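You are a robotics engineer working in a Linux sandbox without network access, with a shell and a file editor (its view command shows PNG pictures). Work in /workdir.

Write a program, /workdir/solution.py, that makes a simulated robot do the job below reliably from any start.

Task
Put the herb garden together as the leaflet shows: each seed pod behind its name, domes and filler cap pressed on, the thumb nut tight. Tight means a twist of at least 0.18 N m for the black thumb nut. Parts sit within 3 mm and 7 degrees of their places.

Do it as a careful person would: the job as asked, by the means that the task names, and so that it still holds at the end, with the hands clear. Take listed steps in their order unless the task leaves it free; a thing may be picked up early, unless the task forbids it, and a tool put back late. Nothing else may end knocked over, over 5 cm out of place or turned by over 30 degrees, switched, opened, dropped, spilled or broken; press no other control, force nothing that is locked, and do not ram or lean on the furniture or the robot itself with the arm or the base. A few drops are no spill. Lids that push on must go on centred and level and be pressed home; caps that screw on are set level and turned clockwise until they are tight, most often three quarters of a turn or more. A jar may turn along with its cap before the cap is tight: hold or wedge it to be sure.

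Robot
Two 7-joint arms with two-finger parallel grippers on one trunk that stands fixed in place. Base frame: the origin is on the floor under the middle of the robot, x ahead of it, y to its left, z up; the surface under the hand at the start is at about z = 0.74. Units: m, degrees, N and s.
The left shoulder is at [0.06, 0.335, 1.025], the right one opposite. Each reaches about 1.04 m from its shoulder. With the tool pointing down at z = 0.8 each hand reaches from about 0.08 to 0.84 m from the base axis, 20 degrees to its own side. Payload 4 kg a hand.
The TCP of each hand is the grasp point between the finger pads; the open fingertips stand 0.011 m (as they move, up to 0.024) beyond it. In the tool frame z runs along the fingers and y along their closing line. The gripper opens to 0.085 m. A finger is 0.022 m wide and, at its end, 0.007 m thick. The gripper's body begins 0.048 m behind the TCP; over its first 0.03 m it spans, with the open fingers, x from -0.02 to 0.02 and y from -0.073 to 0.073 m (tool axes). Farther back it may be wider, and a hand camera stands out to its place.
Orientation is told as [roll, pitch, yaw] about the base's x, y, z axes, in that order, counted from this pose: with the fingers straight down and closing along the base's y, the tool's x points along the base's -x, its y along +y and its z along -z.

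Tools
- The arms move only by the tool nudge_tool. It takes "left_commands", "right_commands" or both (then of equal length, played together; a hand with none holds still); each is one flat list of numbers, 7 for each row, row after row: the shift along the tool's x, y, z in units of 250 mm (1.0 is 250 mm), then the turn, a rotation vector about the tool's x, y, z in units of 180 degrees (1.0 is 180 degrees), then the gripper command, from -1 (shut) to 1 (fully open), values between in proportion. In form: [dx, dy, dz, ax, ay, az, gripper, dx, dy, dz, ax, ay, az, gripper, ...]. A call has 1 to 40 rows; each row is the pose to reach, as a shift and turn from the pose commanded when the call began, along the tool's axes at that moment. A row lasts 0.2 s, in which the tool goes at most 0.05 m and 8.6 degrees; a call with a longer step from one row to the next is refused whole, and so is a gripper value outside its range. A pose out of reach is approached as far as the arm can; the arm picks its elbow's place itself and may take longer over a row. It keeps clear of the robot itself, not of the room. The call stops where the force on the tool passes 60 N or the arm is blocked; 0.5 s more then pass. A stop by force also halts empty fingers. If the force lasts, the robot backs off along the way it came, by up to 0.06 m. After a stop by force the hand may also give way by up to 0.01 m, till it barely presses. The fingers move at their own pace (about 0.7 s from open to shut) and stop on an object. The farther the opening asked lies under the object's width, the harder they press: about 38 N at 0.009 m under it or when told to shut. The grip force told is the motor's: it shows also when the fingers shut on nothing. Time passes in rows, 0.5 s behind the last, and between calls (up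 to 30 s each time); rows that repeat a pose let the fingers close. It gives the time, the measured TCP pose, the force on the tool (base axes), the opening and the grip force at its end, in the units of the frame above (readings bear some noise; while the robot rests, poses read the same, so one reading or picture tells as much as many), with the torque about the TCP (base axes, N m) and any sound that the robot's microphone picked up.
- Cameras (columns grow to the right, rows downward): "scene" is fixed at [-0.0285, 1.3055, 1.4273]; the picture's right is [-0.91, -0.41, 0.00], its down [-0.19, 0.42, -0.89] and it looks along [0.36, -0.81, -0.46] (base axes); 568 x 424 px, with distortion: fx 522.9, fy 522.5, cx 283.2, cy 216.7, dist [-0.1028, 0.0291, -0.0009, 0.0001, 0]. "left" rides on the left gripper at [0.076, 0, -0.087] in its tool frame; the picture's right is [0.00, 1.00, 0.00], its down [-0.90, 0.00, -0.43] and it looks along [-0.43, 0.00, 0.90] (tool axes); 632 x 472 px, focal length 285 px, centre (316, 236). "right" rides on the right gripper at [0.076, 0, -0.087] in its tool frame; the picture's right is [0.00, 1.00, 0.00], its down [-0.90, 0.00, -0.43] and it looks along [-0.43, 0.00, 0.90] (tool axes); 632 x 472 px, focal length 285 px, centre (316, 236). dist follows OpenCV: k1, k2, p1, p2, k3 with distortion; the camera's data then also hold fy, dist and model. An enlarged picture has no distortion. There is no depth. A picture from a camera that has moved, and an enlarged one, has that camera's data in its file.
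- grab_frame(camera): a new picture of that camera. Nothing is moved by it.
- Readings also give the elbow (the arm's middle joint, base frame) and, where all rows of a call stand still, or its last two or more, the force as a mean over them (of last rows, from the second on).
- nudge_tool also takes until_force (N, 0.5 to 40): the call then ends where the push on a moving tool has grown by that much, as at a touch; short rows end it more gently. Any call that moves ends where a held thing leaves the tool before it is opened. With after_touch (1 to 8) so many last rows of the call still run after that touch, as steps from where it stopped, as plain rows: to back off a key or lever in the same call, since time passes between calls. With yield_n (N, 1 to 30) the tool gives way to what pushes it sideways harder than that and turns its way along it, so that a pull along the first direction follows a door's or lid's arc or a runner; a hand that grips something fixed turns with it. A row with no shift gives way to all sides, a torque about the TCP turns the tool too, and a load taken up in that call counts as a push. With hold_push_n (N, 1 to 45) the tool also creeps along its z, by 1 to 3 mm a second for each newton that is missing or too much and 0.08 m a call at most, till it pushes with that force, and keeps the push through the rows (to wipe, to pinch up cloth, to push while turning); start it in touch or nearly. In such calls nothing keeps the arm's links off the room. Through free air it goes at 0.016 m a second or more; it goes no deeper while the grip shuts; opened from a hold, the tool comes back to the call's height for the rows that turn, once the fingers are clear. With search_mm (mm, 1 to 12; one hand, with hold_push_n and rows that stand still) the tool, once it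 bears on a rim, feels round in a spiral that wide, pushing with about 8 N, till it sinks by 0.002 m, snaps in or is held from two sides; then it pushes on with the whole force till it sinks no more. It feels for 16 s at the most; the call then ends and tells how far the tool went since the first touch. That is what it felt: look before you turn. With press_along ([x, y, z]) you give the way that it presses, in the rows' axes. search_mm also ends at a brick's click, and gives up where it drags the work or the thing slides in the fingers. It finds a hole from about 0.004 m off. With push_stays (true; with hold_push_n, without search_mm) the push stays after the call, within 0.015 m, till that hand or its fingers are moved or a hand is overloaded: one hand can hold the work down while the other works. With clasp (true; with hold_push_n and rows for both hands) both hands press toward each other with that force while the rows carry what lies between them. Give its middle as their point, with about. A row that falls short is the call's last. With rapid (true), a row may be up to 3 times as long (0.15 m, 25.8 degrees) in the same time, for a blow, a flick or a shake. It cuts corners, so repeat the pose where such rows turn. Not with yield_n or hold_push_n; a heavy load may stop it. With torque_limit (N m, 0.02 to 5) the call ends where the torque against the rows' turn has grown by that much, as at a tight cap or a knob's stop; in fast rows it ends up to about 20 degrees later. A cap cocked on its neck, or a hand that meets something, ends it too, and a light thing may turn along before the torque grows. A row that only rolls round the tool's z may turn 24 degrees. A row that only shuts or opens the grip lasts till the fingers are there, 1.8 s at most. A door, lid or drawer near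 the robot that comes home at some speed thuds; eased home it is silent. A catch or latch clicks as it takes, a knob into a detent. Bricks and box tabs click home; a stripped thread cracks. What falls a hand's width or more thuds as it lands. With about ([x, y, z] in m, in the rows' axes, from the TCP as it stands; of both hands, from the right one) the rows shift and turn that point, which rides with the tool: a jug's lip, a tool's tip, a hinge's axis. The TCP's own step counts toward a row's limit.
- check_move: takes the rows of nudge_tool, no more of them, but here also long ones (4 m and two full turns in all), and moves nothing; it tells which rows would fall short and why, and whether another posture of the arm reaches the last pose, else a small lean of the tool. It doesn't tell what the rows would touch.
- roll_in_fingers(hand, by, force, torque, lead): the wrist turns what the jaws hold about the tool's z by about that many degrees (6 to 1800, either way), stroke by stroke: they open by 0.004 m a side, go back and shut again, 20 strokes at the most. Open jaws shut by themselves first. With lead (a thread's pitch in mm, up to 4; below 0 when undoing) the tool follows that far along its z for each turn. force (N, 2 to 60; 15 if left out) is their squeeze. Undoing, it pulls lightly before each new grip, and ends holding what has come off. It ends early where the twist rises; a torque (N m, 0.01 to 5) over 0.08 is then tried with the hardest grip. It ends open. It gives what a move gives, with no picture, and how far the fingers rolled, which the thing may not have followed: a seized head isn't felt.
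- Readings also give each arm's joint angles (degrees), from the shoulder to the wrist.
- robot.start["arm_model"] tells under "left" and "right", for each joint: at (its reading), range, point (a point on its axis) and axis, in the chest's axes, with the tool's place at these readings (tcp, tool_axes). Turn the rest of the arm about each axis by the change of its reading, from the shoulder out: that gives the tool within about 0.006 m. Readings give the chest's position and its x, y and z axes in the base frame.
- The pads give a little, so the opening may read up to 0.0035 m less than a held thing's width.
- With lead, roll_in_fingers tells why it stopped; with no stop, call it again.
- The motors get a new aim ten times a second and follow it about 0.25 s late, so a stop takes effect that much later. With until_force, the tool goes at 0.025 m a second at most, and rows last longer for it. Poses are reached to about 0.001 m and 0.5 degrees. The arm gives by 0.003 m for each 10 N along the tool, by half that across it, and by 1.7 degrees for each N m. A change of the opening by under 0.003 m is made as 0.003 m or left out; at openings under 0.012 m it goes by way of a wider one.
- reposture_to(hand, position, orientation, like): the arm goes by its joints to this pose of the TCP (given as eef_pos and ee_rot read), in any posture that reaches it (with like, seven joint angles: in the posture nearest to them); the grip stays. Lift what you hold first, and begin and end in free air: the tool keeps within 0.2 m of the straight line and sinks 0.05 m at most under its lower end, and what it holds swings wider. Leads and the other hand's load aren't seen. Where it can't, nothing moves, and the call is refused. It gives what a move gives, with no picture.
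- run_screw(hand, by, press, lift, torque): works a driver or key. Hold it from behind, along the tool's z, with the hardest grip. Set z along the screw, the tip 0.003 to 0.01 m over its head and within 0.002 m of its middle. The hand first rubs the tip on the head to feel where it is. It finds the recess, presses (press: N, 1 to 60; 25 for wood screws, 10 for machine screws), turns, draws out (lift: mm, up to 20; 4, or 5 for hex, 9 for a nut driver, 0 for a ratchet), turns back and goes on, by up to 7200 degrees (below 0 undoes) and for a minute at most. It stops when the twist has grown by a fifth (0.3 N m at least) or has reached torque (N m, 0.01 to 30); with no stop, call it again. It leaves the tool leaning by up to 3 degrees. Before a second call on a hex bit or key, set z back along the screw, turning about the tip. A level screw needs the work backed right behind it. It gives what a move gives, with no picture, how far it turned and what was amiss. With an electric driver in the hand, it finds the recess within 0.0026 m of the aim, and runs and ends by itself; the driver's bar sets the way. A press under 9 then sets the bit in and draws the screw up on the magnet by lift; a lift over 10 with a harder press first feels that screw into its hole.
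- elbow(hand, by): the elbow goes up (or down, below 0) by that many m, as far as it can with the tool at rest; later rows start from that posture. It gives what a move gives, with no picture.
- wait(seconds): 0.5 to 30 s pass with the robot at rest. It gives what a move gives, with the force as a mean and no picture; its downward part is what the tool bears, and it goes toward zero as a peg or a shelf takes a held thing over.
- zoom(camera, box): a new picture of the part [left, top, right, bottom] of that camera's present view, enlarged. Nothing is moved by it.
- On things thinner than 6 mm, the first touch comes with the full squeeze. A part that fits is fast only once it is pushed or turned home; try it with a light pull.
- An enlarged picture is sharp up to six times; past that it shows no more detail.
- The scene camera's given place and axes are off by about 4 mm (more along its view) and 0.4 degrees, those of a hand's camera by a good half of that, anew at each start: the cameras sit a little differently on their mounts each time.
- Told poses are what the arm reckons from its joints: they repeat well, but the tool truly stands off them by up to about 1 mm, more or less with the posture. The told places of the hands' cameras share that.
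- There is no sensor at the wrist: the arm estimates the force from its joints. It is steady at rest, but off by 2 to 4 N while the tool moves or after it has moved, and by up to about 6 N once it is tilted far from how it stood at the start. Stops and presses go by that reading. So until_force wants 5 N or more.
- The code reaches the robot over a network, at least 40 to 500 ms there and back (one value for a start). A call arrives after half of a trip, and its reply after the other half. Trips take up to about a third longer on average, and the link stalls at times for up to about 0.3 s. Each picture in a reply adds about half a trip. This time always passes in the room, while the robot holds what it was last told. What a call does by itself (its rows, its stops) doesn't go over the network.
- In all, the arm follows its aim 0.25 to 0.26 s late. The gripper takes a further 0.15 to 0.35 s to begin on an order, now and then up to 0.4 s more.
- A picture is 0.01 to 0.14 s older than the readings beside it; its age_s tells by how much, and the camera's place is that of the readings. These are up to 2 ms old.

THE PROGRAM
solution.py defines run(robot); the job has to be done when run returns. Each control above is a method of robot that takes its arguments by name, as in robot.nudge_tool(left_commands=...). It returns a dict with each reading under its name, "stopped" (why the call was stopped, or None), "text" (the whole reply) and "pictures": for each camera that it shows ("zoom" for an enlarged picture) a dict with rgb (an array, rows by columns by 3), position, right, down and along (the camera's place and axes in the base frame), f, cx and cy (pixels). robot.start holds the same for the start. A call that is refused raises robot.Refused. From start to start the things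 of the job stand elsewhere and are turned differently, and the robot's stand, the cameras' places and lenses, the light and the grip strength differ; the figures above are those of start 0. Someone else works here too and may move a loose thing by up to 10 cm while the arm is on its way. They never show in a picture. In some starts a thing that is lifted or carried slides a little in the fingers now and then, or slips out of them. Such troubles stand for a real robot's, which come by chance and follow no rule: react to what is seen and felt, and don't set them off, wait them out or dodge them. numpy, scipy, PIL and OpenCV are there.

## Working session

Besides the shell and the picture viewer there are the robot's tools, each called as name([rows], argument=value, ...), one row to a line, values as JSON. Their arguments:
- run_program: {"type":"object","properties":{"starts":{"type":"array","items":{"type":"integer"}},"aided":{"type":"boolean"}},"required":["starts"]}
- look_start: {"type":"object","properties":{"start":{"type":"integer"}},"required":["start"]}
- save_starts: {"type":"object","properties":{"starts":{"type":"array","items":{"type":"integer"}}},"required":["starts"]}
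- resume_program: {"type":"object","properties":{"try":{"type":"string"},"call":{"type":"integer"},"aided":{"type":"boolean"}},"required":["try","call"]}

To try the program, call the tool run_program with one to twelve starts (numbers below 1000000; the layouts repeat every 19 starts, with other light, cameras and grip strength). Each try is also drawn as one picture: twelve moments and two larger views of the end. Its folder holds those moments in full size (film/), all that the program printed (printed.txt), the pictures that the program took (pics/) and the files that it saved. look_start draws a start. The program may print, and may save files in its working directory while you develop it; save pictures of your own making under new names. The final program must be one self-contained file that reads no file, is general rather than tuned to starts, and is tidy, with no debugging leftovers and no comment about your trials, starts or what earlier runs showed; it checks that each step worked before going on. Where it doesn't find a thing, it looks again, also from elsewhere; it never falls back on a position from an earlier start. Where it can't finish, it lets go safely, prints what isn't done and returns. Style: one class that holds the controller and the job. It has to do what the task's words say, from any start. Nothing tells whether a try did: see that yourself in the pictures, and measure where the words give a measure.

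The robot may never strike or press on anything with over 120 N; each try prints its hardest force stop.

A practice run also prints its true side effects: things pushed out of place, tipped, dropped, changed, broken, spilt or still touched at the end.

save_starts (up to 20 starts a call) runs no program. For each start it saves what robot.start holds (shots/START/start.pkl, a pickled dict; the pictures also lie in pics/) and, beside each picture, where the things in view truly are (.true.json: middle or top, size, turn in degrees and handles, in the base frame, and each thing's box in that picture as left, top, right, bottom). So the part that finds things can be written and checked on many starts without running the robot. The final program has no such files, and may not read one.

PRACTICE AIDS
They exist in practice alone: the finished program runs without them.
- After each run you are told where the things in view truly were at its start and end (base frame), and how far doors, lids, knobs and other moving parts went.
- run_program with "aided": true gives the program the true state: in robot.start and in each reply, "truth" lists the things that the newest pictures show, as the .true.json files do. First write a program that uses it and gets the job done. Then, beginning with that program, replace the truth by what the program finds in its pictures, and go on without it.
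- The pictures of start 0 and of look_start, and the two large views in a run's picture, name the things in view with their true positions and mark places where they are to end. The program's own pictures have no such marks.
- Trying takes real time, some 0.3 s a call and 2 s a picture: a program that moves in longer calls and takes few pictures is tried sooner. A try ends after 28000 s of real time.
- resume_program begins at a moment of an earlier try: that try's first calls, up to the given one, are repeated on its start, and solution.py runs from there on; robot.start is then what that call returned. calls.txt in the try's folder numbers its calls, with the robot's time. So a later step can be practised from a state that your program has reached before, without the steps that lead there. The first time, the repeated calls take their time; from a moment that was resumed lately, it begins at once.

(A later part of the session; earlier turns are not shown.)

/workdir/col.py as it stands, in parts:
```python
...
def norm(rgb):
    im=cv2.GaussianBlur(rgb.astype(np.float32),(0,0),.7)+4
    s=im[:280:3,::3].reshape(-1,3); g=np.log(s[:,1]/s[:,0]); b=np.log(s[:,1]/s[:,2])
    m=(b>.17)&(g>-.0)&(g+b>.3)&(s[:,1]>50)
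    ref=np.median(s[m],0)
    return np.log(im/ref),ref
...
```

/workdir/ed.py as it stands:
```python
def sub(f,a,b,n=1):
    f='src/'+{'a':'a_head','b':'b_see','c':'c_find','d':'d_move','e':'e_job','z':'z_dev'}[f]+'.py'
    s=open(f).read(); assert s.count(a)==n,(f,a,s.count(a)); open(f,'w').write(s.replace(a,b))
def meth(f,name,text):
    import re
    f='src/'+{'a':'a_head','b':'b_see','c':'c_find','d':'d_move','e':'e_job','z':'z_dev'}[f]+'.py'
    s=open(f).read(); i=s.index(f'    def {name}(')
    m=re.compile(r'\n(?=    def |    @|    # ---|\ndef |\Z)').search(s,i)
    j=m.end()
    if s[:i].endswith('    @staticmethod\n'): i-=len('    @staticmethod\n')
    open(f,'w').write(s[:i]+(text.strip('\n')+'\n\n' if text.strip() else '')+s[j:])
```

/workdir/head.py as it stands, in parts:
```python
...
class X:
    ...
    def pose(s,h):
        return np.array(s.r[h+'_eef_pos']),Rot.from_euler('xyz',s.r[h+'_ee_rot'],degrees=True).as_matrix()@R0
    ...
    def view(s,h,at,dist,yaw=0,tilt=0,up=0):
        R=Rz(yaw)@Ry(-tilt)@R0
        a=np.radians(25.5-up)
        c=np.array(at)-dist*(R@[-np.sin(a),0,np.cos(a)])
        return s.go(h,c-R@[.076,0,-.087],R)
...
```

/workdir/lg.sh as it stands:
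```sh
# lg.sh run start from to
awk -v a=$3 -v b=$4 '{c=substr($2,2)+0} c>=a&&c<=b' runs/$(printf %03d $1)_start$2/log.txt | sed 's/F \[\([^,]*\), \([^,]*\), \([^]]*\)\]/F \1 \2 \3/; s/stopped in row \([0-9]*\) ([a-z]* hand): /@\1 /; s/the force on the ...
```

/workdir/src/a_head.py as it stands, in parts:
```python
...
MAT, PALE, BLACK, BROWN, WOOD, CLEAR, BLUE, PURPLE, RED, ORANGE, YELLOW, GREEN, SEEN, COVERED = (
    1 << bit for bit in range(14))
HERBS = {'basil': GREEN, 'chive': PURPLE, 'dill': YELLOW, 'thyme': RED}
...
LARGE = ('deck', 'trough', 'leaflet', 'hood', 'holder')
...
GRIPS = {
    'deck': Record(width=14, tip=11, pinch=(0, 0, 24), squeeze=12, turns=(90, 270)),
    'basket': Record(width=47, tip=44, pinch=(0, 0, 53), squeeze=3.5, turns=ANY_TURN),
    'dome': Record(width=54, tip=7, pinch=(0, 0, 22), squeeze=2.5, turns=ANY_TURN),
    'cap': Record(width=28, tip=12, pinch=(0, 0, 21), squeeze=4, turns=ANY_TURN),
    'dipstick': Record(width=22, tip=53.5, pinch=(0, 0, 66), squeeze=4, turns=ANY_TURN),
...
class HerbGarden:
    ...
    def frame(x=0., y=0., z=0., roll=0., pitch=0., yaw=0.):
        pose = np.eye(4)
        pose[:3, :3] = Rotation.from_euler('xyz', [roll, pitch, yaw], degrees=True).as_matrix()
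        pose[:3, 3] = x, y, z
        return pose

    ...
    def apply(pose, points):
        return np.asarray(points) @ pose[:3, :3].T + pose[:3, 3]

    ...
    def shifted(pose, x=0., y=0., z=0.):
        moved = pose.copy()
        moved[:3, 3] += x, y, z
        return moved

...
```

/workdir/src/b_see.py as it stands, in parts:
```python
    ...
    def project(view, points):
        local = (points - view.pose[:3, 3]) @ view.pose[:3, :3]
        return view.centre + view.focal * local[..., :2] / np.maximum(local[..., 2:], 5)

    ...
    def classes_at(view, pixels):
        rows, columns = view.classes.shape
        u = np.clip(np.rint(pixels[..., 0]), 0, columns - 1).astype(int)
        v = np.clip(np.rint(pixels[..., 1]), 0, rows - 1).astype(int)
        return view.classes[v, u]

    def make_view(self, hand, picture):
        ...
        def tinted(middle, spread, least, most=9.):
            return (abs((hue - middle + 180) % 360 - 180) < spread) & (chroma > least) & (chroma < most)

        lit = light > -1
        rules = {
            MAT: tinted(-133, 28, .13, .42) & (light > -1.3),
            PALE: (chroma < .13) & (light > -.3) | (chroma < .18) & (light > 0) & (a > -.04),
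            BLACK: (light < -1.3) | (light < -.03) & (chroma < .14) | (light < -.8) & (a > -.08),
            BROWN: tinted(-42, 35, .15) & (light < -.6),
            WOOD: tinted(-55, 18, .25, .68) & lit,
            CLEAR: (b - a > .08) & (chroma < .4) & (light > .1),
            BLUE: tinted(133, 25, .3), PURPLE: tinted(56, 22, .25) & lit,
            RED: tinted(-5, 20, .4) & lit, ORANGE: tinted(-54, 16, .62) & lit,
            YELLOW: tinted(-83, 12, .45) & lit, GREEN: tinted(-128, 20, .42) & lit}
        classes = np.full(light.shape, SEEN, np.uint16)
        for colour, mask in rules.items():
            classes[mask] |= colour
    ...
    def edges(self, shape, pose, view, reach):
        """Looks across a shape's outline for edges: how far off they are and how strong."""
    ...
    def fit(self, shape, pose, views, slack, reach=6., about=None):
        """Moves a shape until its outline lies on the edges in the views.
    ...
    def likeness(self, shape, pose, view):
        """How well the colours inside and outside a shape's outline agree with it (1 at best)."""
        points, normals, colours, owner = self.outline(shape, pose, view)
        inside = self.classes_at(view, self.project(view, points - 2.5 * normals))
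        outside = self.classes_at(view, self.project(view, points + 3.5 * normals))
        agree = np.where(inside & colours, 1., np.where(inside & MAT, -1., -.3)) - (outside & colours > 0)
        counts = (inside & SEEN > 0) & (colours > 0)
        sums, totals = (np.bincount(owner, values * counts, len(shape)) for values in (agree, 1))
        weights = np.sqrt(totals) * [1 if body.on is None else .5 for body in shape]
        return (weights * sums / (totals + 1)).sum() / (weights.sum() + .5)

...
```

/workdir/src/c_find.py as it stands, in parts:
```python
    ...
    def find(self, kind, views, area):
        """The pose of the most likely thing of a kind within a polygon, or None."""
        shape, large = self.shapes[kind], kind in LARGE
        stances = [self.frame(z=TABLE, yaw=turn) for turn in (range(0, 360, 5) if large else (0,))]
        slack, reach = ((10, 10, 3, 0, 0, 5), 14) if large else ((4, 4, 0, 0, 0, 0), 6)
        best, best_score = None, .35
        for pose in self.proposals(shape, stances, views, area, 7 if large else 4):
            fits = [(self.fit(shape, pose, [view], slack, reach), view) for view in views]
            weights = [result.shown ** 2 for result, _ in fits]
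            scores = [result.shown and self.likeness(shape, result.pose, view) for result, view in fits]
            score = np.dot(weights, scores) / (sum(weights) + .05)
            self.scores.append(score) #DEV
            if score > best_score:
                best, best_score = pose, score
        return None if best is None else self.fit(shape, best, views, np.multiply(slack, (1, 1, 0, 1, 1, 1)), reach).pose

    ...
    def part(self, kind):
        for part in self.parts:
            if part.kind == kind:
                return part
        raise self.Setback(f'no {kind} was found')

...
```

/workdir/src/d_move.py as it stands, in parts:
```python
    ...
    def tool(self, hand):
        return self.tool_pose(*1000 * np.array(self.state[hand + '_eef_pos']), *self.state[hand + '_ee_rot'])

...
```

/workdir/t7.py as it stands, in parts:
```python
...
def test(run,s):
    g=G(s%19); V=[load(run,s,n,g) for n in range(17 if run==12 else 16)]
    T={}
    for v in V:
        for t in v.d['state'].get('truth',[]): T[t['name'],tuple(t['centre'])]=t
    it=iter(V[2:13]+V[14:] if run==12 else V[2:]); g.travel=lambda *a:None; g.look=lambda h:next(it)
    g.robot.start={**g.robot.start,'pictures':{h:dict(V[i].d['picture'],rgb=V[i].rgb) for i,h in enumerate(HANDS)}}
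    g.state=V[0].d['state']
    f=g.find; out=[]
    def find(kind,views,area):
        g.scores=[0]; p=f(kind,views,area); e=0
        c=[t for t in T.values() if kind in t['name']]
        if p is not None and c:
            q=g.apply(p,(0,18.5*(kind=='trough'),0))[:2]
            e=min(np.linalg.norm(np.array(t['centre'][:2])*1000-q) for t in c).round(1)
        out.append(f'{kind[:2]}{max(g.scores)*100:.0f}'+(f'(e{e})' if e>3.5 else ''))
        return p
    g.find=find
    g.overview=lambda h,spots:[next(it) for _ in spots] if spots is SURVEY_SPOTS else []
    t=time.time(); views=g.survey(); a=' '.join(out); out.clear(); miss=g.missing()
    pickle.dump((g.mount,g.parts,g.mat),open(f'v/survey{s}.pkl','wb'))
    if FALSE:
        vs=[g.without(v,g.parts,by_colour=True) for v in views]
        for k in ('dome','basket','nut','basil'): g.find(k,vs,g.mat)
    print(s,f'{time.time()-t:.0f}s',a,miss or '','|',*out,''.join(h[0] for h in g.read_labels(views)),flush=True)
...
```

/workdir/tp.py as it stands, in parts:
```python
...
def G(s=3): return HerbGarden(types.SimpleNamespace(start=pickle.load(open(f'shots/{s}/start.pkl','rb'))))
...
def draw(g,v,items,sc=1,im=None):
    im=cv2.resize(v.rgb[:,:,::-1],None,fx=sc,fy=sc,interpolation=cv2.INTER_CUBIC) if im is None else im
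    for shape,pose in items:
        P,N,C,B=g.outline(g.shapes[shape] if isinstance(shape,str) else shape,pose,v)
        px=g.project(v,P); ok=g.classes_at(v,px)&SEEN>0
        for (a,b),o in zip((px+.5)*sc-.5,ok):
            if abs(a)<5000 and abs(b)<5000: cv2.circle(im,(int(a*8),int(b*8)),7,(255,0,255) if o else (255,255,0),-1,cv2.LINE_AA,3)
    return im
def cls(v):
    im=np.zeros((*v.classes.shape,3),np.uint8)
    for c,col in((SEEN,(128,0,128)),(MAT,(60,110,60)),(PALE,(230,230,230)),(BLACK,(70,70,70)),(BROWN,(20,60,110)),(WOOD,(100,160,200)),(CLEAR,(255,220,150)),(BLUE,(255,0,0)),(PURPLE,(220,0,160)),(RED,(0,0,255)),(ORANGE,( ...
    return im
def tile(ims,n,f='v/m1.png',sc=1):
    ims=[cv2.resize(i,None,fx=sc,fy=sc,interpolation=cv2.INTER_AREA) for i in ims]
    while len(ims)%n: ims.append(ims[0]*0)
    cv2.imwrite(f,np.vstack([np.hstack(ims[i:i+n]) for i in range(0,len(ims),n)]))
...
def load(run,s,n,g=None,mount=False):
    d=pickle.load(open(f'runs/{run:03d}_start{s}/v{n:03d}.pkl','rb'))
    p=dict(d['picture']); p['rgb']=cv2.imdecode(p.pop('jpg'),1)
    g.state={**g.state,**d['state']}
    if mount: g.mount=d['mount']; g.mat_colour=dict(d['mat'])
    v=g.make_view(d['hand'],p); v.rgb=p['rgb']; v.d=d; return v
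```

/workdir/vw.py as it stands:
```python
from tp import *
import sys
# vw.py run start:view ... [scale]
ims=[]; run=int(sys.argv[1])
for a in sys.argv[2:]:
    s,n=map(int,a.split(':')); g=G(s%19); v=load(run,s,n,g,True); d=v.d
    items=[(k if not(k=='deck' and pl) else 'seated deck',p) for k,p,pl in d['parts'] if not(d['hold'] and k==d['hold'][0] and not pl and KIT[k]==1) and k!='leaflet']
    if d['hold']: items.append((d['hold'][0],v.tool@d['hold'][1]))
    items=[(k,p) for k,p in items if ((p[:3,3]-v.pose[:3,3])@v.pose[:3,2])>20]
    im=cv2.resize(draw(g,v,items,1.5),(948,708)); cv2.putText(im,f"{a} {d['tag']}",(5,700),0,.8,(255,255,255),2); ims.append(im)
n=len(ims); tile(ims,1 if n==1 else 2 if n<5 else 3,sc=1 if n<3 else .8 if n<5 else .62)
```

```bash
cd /workdir && cat > t12.py <<'E'
from tp import *
ims=[]
for s,xy in((25,(853,-579)),(25,(451,-364)),(36,(742,-438)),(32,(872,-335)),(21,(796,-312))):
    g=G(s%19); g.mount,g.parts,g.mat=pickle.load(open(f'v/survey{s}.pkl','rb')); P=g.frame(*xy,740); k=0
    for n in range(16):
        v=load(15,s,n,g); r=g.fit(g.shapes['basket'],P,[v],(4,4,0,0,0,0),6)
        if r.shown>.5 and k<3:
            c=g.project(v,g.apply(P,(0,0,30))).astype(int); k+=1
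            def crop(im): return cv2.resize(cv2.getRectSubPix(im,(70,70),(float(c[0]),float(c[1]))),(210,210),interpolation=cv2.INTER_NEAREST)
            a=crop(v.rgb[:,:,::-1].copy()); b=crop(cls(v)); cv2.putText(b,f"{s}:{n} {g.likeness(g.shapes['basket'],r.pose,v):.2f}",(3,20),0,.6,(255,255,255),2); ims+=[a,b]
tile(ims,6,sc=.9)
E
python t12.py
```

```text
(no output)
```

View /workdir/v/m1.png

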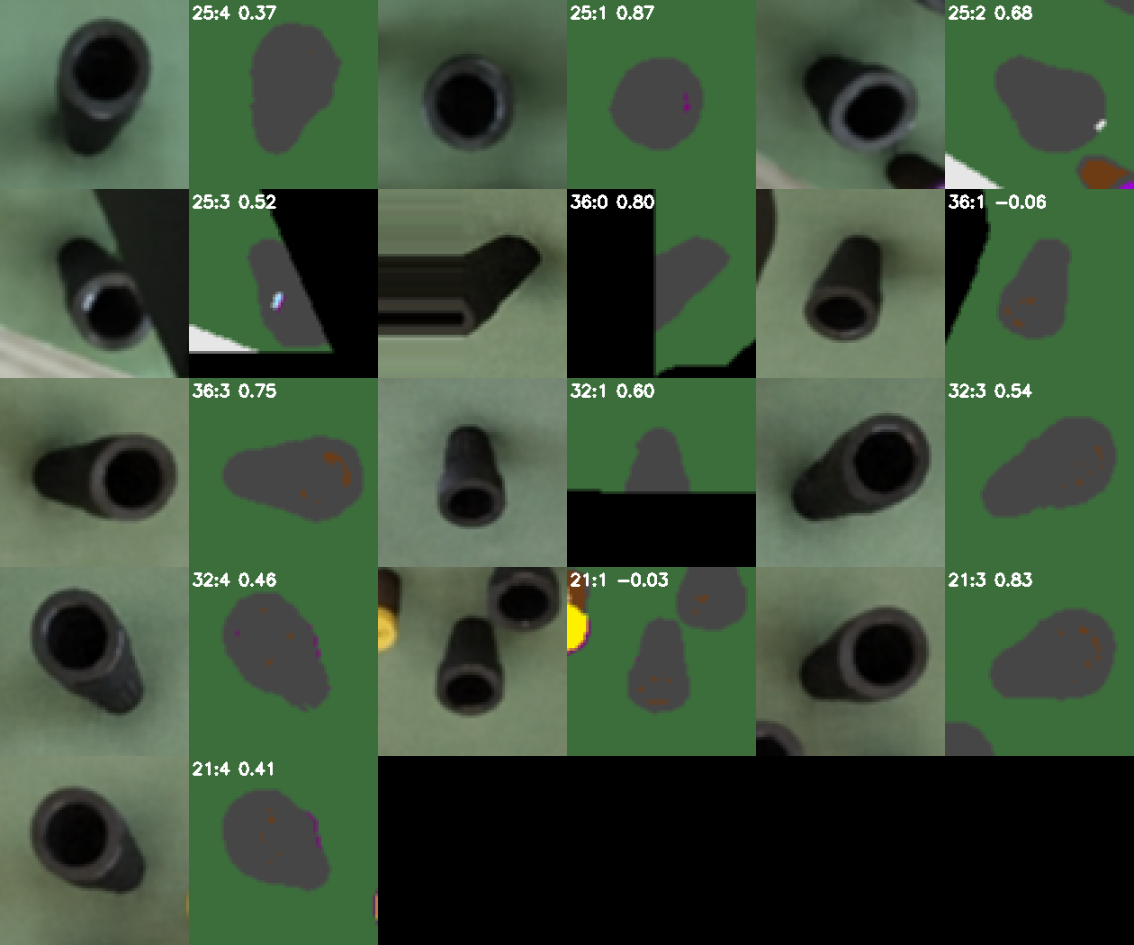

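```bash
cd /workdir && cat > e5.py <<'E'
from ed import *
sub('b',"""        inside = self.classes_at(view, self.project(view, points - 2.5 * normals))
        outside = self.classes_at(view, self.project(view, points + 3.5 * normals))
""","""        pixel = np.linalg.norm(points - view.pose[:3, 3], axis=1, keepdims=True) / view.focal
        inside = self.classes_at(view, self.project(view, points - np.clip(2.5 * pixel, 2.5, 5) * normals))
        outside = self.classes_at(view, self.project(view, points + np.clip(2 * pixel, 3.5, 5) * normals))
""")
E
python e5.py; (timeout 560 python t7.py 15 25 32 35 20 21 23 & timeout 560 python t7.py 15 26 27 30 34 36 37; wait)
```

```text
25 18s de55 tr81 le76 ho94 ho73 ba52 ch60 di63 th63 ba92 ba92 ba88 ba85 do87 do86(e129.2) do83 do81 ca90 di78 nu89  | do0 ba0 nu24 ba0 bcdt
26 19s de46 tr64 le74 ho94 ho73 ba60 ch76 di76 th82 ba92 ba92 ba92 ba86 do92(e117.7) do91 do90 do89 ca90 di69 nu91  | do0 ba0 nu15 ba0 bcdt
32 17s de50 tr87 le78 ho93 ho87 ba40 ch65 di62 th58 ba92 ba92 ba89 ba75 do92 do87 do87 do85(e144.0) ca88 di83 nu77  | do0 ba0 nu0 ba0 bcdt
27 19s de46 tr78 le75 ho92 ho76 ba65 ch76 di74 th80 ba93 ba93 ba92 ba92 do92 do90 do89(e128.8) do84 ca90 di86 nu91  | do0 ba0 nu17 ba0 bcdt
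35 19s de50 tr87 le80 ho94 ho87 ba57 ch72 di71 th70 ba90 ba89 ba88 ba87 do90 do89 do89(e94.7) do87 ca88 di72 nu91  | do0 ba0 nu0 ba0 bcdt
30 17s de48 tr75 le81 ho83 ho77 ba70 ch74 di69 th69 ba92 ba92 ba90 ba89 do83(e89.5) do80 do80 do79 ca89 di81 nu89  | do0 ba0 nu0 ba0 bcdt
20 18s de54 tr86 le76 ho93 ho79 ba67 ch80 di77 th85 ba93 ba93 ba93 ba91 do90 do90 do88(e132.6) do87 ca89 di73 nu91  | do0 ba0 nu0 ba0 bcdt
34 17s de50 tr82 le76 ho93 ho73 ba63 ch78 di72 th81 ba92 ba92 ba92 ba91 do93 do93 do93 do89(e86.0) ca90 di81 nu91  | do0 ba0 nu0 ba0 bcdt
21 16s de46 tr81(e3.7) le82 ho94 ho80 ba47 ch68 di75 th79 ba93 ba92 ba90 ba91 do93 do92(e106.7) do92 do92 ca89 di81 nu89  | do0 ba0 nu19 ba0 bcdt
36 18s de49 tr80 le80 ho94 ho80 ba64 ch81 di77 th73 ba93 ba92 ba92 ba91 do92 do92(e148.7) do91 do91 ca90 di84 nu91  | do0 ba0 nu0 ba0 bcdt
23 15s de52 tr82 le75 ho94 ho76 ba55 ch74 di73 th68 ba91 ba88 ba88 ba84 do93 do92 do91(e107.9) do91 ca89 di64 nu90  | do0 ba0 nu6 ba0 bcdt
37 15s de53 tr56 le80 ho94 ho80 ba64 ch77 di78 th82 ba93 ba92 ba90 ba89 do86(e214.9) do86 do85 do84 ca89 di76 nu91  | do0 ba0 nu0 ba0 bcdt
```

```bash
cd /workdir && cat > t12.py <<'E'
from tp import *
ims=[]
for s in (32,21,25):
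    g=G(s%19); g.mount,g.parts,g.mat=pickle.load(open(f'v/survey{s}.pkl','rb')); P=g.part('basil').pose; k=0
    for n in range(1,16):
        v=load(15,s,n,g); r=g.fit(g.shapes['basil'],P,[v],(4,4,0,0,0,0),6)
        if r.shown>.5 and k<3:
            c=g.project(v,g.apply(P,(0,0,30))).astype(int); k+=1
            def crop(im): return cv2.resize(cv2.getRectSubPix(im,(60,60),(float(c[0]),float(c[1]))),(180,180),interpolation=cv2.INTER_NEAREST)
            a=crop(v.rgb[:,:,::-1].copy()); b=crop(cls(v)); cv2.putText(b,f"{s}:{n} {g.likeness(g.shapes['basil'],r.pose,v):.2f}",(3,20),0,.6,(255,255,255),2); ims+=[a,b]
tile(ims,6,sc=1)
E
python t12.py
```

```text
(no output)
```

View /workdir/v/m1.png

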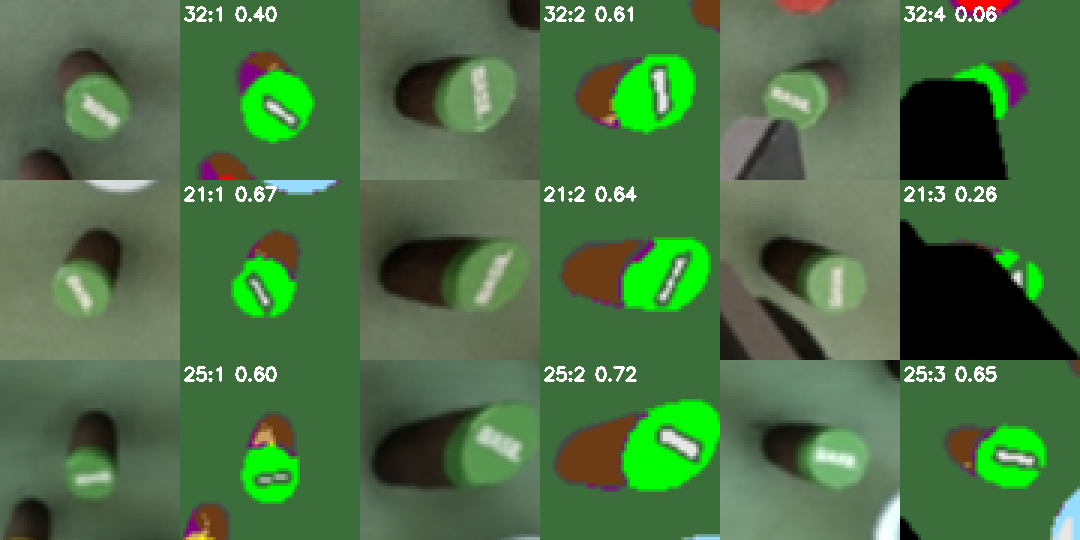

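```bash
cd /workdir && cat > e6.py <<'E'
from ed import *
sub('b',"BROWN: tinted(-42, 35, .15) & (light < -.6),","BROWN: tinted(-35, 40, .13) & (light < -.1),")
sub('c',"None, .35","None, .3")
E
python e6.py; cat > t13.py <<'E'
from tp import *
import matplotlib; matplotlib.use('Agg'); import matplotlib.pyplot as plt
E
cat > t13.py <<'E'
from tp import *
import sys
ims=[]
for s in map(int,sys.argv[1:]):
    g=G(s%19); g.mount,g.parts,g.mat=pickle.load(open(f'v/survey{s}.pkl','rb'))
    im=np.full((420,640,3),255,np.uint8); px=lambda p:np.int32(np.c_[320-p[:,1]*.45,460-p[:,0]*.45])
    cv2.polylines(im,[px(g.mat)],True,(0,150,0))
    for p in g.parts:
        for b in g.shapes[p.kind]:
            cv2.polylines(im,[cv2.convexHull(px(g.apply(p.pose,b.corners)))],True,(0,0,0))
        cv2.putText(im,p.kind[:3],tuple(map(int,px(p.pose[None,:2,3])[0])),0,.4,(0,0,255))
    cv2.putText(im,f'{s} (layout {s%19})',(5,15),0,.5,(255,0,0)); ims.append(im)
tile(ims,3,sc=.85)
E
python t13.py 34 20 21 32 35 37
```

```text
(no output)
```

View /workdir/v/m1.png

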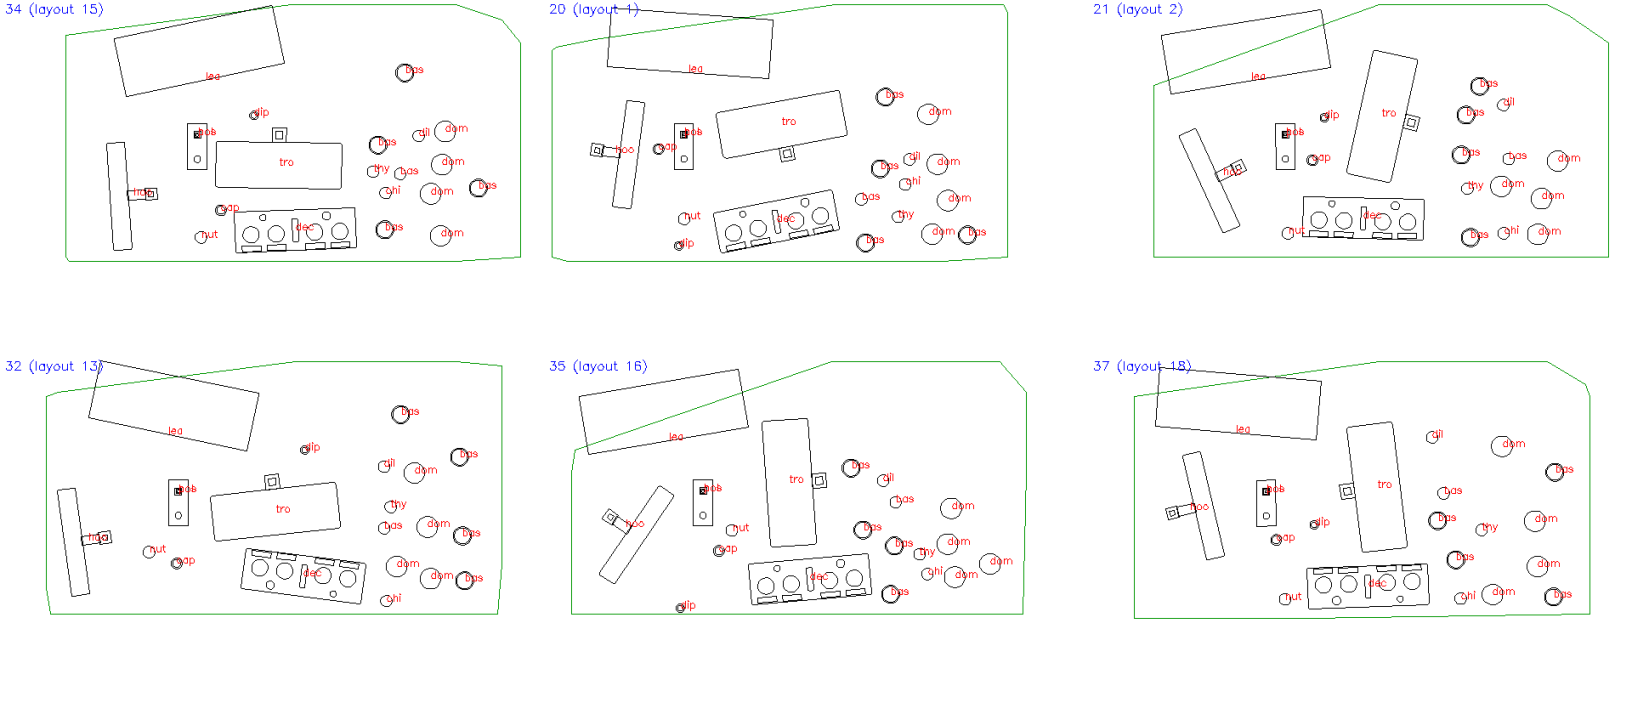

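```bash
cd /workdir && python vw.py 15 21:77 21:76 25:71 37:22; sh lg.sh 15 21 246 259 120 | grep -v "  \. "
```

```text
c251 view 74 right inspect
c251 inspect (dome err-64.3 14.5 0.0 yaw-42.0 tilt0)
c251 install dome ================
c251 plan_pick (cap (right 255 8 44 8.9))
c253 view 75 right pick
c253 locate (cap np.True_ 602.8 123.7 740.0 -0.0 -0.0 -0.0 )
c255 view 76 right pick
c255 locate (cap np.True_ 602.9 123.5 740.0 -0.0 -0.0 -0.0 )
c259 view 77 right aim
c259 locate_held (-2.8 -0.1 38.3 172.2 -1.8 74.8 )
c259 locate_base RAISED Setback(the deck is not where it was)
c259 aim RAISED Setback(the deck is not where it was)
c259 insert RAISED Setback(the deck is not where it was)
c259 install RAISED Setback(the deck is not where it was)
```

View /workdir/v/m1.png

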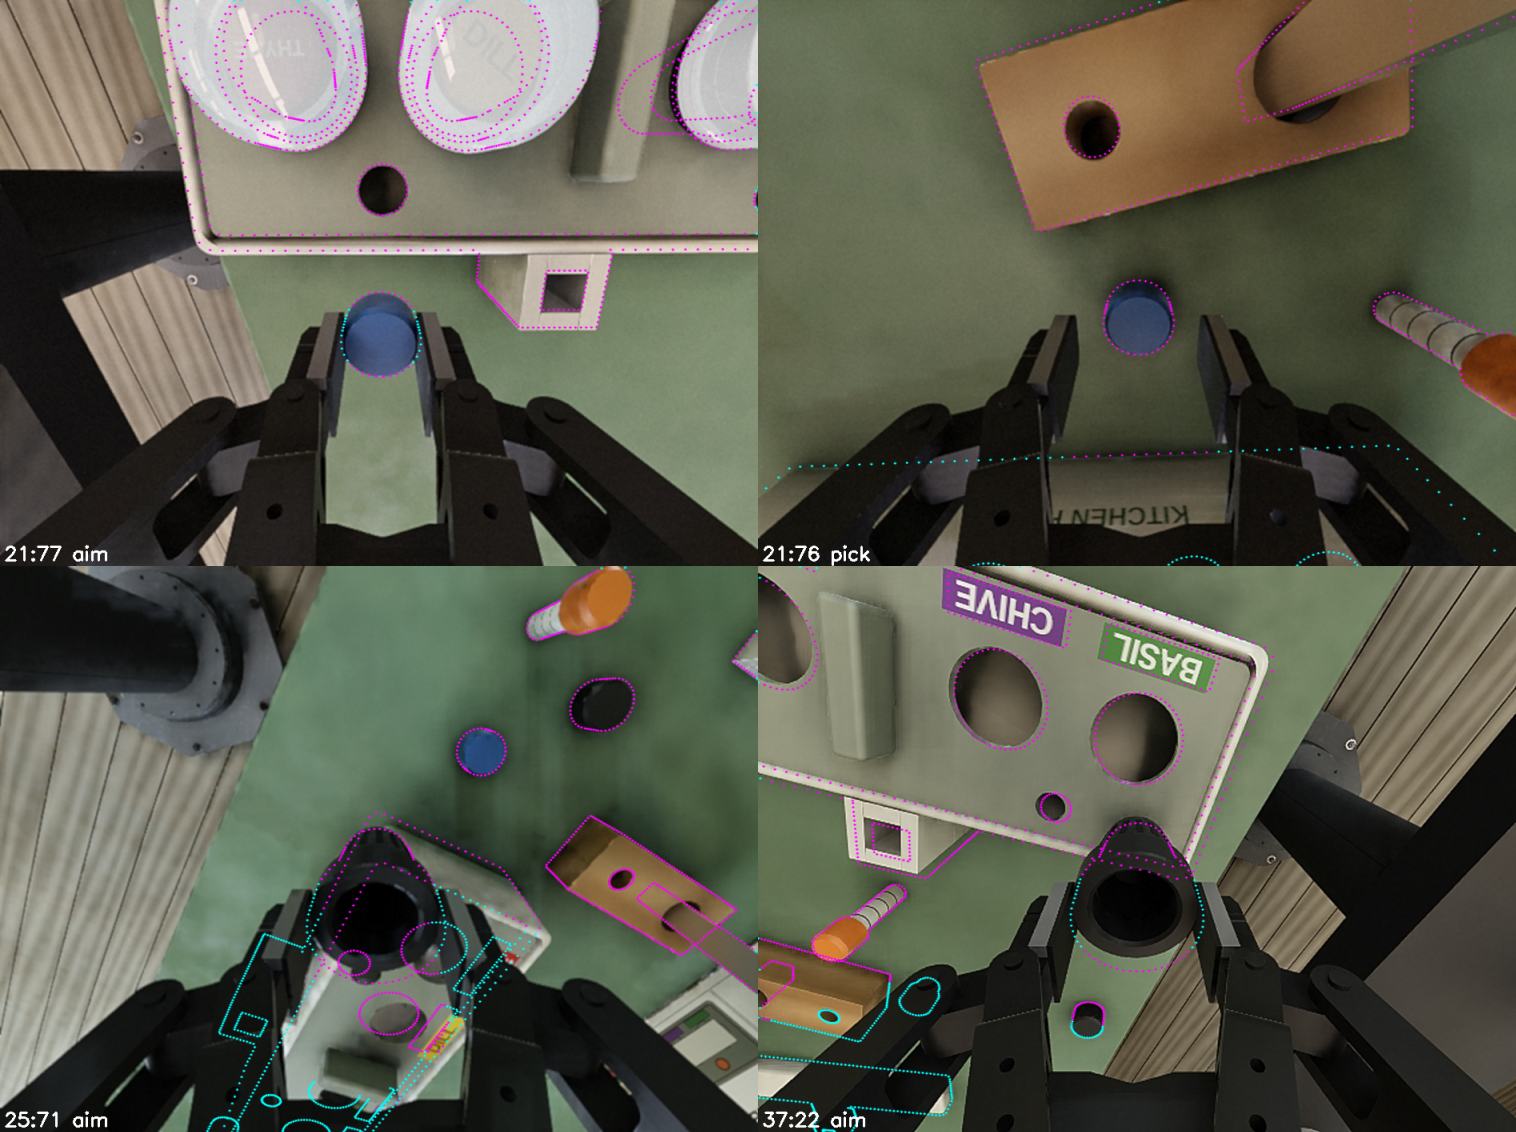

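```bash
cd /workdir && cat > e7.py <<'E'
from ed import *
meth('c','locate_held','''
    def locate_held(self, hand, view):
        """Measures how the part sits in the fingers now; it may have slid down or swung between them."""
        hold = self.held[hand]
        kind, pose = hold.part.kind, view.tool @ hold.pose
        about = self.shifted(view.tool, *self.apply(pose, GRIPS[kind].pinch) - view.tool[:3, 3])
        best, best_score = pose, .4
        for slide, swing in product((0, 4, 8, 12), range(-24, 25, 3) if kind in LARGE else (0, -5, 5)):
            guess = self.shifted(about @ self.frame(pitch=swing) @ np.linalg.inv(about) @ pose, z=-slide)
            slack = 1, .5, 1.2 if slide else .3, .2, 1.2 if swing else .3, .3
            result = self.fit(self.shapes[kind], guess, [view], slack, 3, about)
            score = result.match - .1 * (slide > 0) - .12 * (swing != 0) - (slide + abs(swing)) / 400
            if score > best_score:
                best, best_score = result.pose, score
        self.scores = best_score #DEV
        hold.pose, hold.part.pose = np.linalg.inv(view.tool) @ best, best
''')
E
python e7.py; cat > t14.py <<'E'
from tp import *
import sys,glob,collections
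R=collections.defaultdict(list)
for s in map(int,sys.argv[2:]):
    g=G(s%19); seen=set()
    for f in sorted(glob.glob(f'runs/015_start{s}/v*.pkl'))[16:90]:
        d=pickle.load(open(f,'rb'))
        if d['tag']!='aim' or not d['hold'] or d['picture']['f']>400: continue
        k=d['hold'][0]; kk='pod' if k in HERBS else k
        if (kk in seen) and not (s,int(f[-7:-4])) in((25,71),(37,22)): continue
        seen.add(kk)
        v=load(15,s,int(f[-7:-4]),g,True); P0=v.tool@d['hold'][1]; pin=GRIPS[k].pinch; row=[]
        for sl,sw in eval(sys.argv[1]):
            ab=g.shifted(v.tool,*g.apply(P0,pin)-v.tool[:3,3]); P=g.shifted(ab@g.frame(pitch=sw)@np.linalg.inv(ab)@P0,z=sl)
            g.held[v.hand]=Record(part=Record(kind=k),pose=np.linalg.inv(v.tool)@P); g.locate_held(v.hand,v); Q=g.held[v.hand].part.pose
            e=(g.apply(Q,pin)-g.apply(P0,pin))@v.tool[:3,:3]; a=Rotation.from_matrix(v.tool[:3,:3].T@Q[:3,:3]@P0[:3,:3].T@v.tool[:3,:3]).as_rotvec(degrees=True)[1]
            row.append(f'{e[0]:.0f},{e[2]:.0f},{a:.0f}/{g.scores*100:.0f}'.replace('-0,','0,').replace('-0/','0/'))
        R[kk].append(f'{s}:'+'|'.join(row))
for k,r in R.items(): print(k,*r)
E
(timeout 500 python t14.py "[(0,0),(6,0)]" 21 23 25 26 27 & timeout 500 python t14.py "[(0,0),(6,0)]" 30 32 34 36 37; wait)
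```

```text
deck 30:0,0,0/97|0,1,0/86 32:-1,-1,0/97|-1,-2,0/97 34:1,0,0/97|1,0,0/86 36:0,0,0/99|0,0,0/98 37:-1,0,0/100|-1,0,0/100
basket 30:0,0,0/82|0,0,0/74 32:-1,0,0/100|-1,1,0/89 34:-1,0,0/98|-1,1,0/87 36:0,1,0/98|-1,1,0/88 37:1,6,0/85|2,5,0/83
pod 30:1,0,-3/82|-2,3,0/82 32:0,0,-1/100|-1,2,0/89 34:-1,4,0/89|0,2,0/89 36:-1,0,0/100|-1,1,0/89 37:0,0,0/89|-1,1,0/80
dome 30:1,0,0/81|2,-6,0/76 34:-1,3,0/79|0,2,0/81 36:-3,3,5/68|-1,3,0/64 37:-1,3,0/81|-1,2,0/81
cap 30:-1,0,0/100|-1,0,0/89 34:-2,0,0/100|-1,0,0/89 36:0,0,0/100|0,1,0/89 37:1,0,0/100|0,1,0/89
dipstick 30:0,0,0/88|-1,2,0/79 34:-1,0,0/88|0,-6,0/81 36:0,0,0/100|0,0,0/89 37:0,0,0/100|-1,2,0/88
post 30:0,0,0/100|1,-6,0/98 34:1,0,0/98|2,-6,0/94
hood 30:1,0,-1/93|2,-1,0/84 34:0,0,-1/96|0,-1,0/84
nut 30:0,0,0/96|-1,1,0/89 34:0,0,0/83|-2,3,0/74
deck 21:1,0,0/94|1,0,0/83 23:0,0,0/98|0,0,0/87 25:-1,0,0/98|-1,0,0/98 26:0,0,0/99|1,0,0/99 27:0,0,0/96|0,0,0/85
basket 21:-1,0,0/100|-1,0,0/89 23:1,1,0/91|1,2,0/84 25:-1,0,0/85|1,-6,0/77 25:-2,7,0/78|-1,7,0/77 26:1,0,0/93|0,1,0/83 27:0,0,0/81|0,1,0/71
pod 21:0,0,0/63|-1,2,0/62 23:0,0,-1/87|0,2,0/76 26:0,0,0/89|-1,2,0/85 27:0,0,0/98|0,2,0/89
dome 21:-2,3,0/76|-2,2,0/75 23:-1,3,0/81|-2,4,0/79 26:-1,3,0/83|-1,3,0/82 27:-1,4,0/80|-1,4,0/77
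cap 21:0,0,0/100|0,0,0/89 23:0,0,0/100|0,0,0/89 26:0,0,0/100|0,0,0/89 27:-1,0,0/100|-1,0,0/84
dipstick 23:0,0,0/81|0,0,0/70 26:0,0,0/100|0,0,0/89 27:0,0,-5/85|0,-1,0/72
post 23:1,0,0/98|1,-6,0/98 26:1,0,0/100|2,-6,0/98 27:0,0,0/97|1,-6,0/97
hood 23:1,0,0/77|-1,-6,-12/74 26:1,0,-1/82|1,0,0/71
nut 23:0,0,0/100|0,1,0/89 26:-1,0,0/100|-1,1,0/89
```

```bash
cd /workdir && cat > t15.py <<'E'
from tp import *
import sys,glob
ims=[]
for s,kinds in ((34,('basket','basil','dome','dipstick','post')),(23,('basket','basil','dome','dipstick','hood'))):
    g=G(s%19); seen=set()
    for f in sorted(glob.glob(f'runs/015_start{s}/v*.pkl'))[16:90]:
        d=pickle.load(open(f,'rb'))
        if d['tag']!='aim' or not d['hold'] or d['picture']['f']>400: continue
        k=d['hold'][0]
        if k in seen or k not in kinds: continue
        seen.add(k); v=load(15,s,int(f[-7:-4]),g,True)
        im=draw(g,v,[(k,v.tool@d['hold'][1])],2)
        ims.append(im[390:870,452:812])
tile(ims,5,sc=.9)
E
python t15.py
```

```text
(no output)
```

View /workdir/v/m1.png

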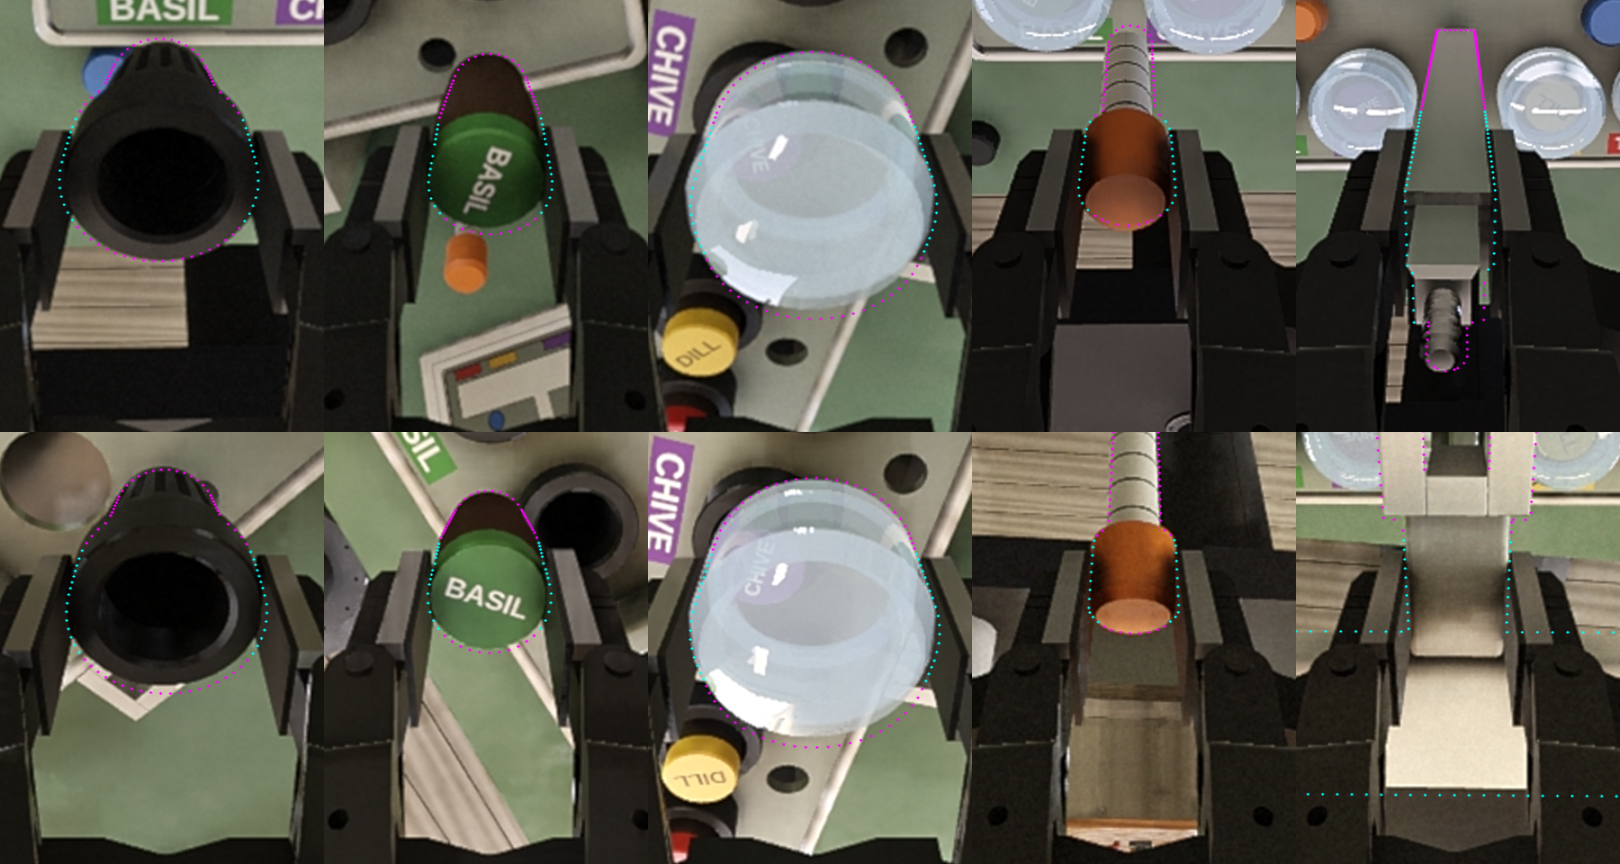

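```bash
cd /workdir && cat > t16.py <<'E'
from tp import *
import sys,glob
from scipy.optimize import minimize
kind=sys.argv[1]; data=[]
for s in (21,23,26,27,30,34,36):
    g=G(s%19); cnt={'aim':0,'pick':0}; prev=None
    for f in sorted(glob.glob(f'runs/015_start{s}/v*.pkl'))[16:90]:
        d=pickle.load(open(f,'rb'))
        if d['tag']=='aim' and d['hold'] and d['picture']['f']<400 and d['hold'][0]==kind and cnt['aim']<1:
            cnt['aim']+=1; v=load(15,s,int(f[-7:-4]),g,True); data.append((v,v.tool@d['hold'][1]))
            for m in(1,2):
                w=load(15,s,int(f[-7:-4])-m,g,True); c=[p for k,p,pl in w.d['parts'] if k==kind and not pl]
                if w.d['tag']=='pick': data.append((w,min(c,key=lambda p:np.linalg.norm(p[:2,3]-w.tool[:2,3]))))
so=g.solid
M={'dome':(lambda x:[so(CLEAR|PALE,[(0,x[0]),(x[1],x[0]),(36,x[2])])],[27,27,21]),
 'basket':(lambda x:[so(BLACK,[(x[3],x[0]),(56-x[1],x[0]),(56,x[0]-x[1])]),so(BLACK,[(0,x[2]-1),(2,x[2]),(x[3],x[4])])],[23.5,1.3,16.5,42,20.5]),
 'basil':(lambda x:[so(GREEN,[(46,x[0]),(54-x[1],x[0]),(54,x[0]-x[1])]),so(BROWN|BLACK,[(0,x[2]-1),(1.5,x[2]),(28,x[3]),(46,x[3])])],[15,1,12.5,15]),
 'dipstick':(lambda x:[so(ORANGE|WOOD,[(50.5,x[0]),(71-x[1],x[0]),(71,x[0]-x[1])]),so(PALE|BLACK,[(0,x[2]-1.2),(2,x[2]),(50.5,x[2])])],[11,2,7.2]),
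 'cap':(lambda x:[so(BLUE,[(x[3],x[0]),(24-x[1],x[0]),(24,x[0]-x[1])]),so(BLUE,[(0,x[2]-1.3),(2,x[2]),(x[3],x[2])])],[14,1,10.3,10]),
 'nut':(lambda x:[so(BLACK,[(0,x[0]-x[2]),(abs(x[2])+.01,x[0]),(18-x[1],x[0]),(18,x[0]-x[1])])],[15,1.5,.5])}
mk,x0=M[kind]
def cost(x):
    sh=mk(x); c=0
    for v,P in data:
        r=g.fit(sh,P,[v],(2,2,.3,0,0,0),4); e=g.edges(sh,r.pose,v,2.5)
        if e: c-=(e.strength*np.exp(-.5*(e.offsets/.5)**2)).max(1).mean()
    return c/len(data)
x0=np.array(x0,float); r=minimize(cost,x0,method='Nelder-Mead',options=dict(initial_simplex=np.vstack([x0,x0+np.eye(len(x0))*.7]),maxfev=110,xatol=.05,fatol=1e-3))
print(kind,len(data),x0,round(cost(x0),3),r.x.round(1),round(r.fun,3))
E
(for k in dome basket cap; do timeout 250 python t16.py $k; done & for k in basil dipstick nut; do timeout 250 python t16.py $k; done; wait)
```

```text
dome 21 [27. 27. 21.] -0.632 [27.3 27.1 21.1] -0.66
basil 21 [15.   1.  12.5 15. ] -0.703 [15.   1.9 12.4 14.9] -0.76
dipstick 18 [11.   2.   7.2] -0.681 [11.   2.5  7.2] -0.69
basket 21 [23.5  1.3 16.5 42.  20.5] -0.713 [23.5  1.  16.  41.5 21.9] -0.768
nut 12 [15.   1.5  0.5] -0.694 [15.3  2.8  1.3] -0.777
cap 21 [14.   1.  10.3 10. ] -0.681 [13.7  1.2 10.3 10.4] -0.793
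```

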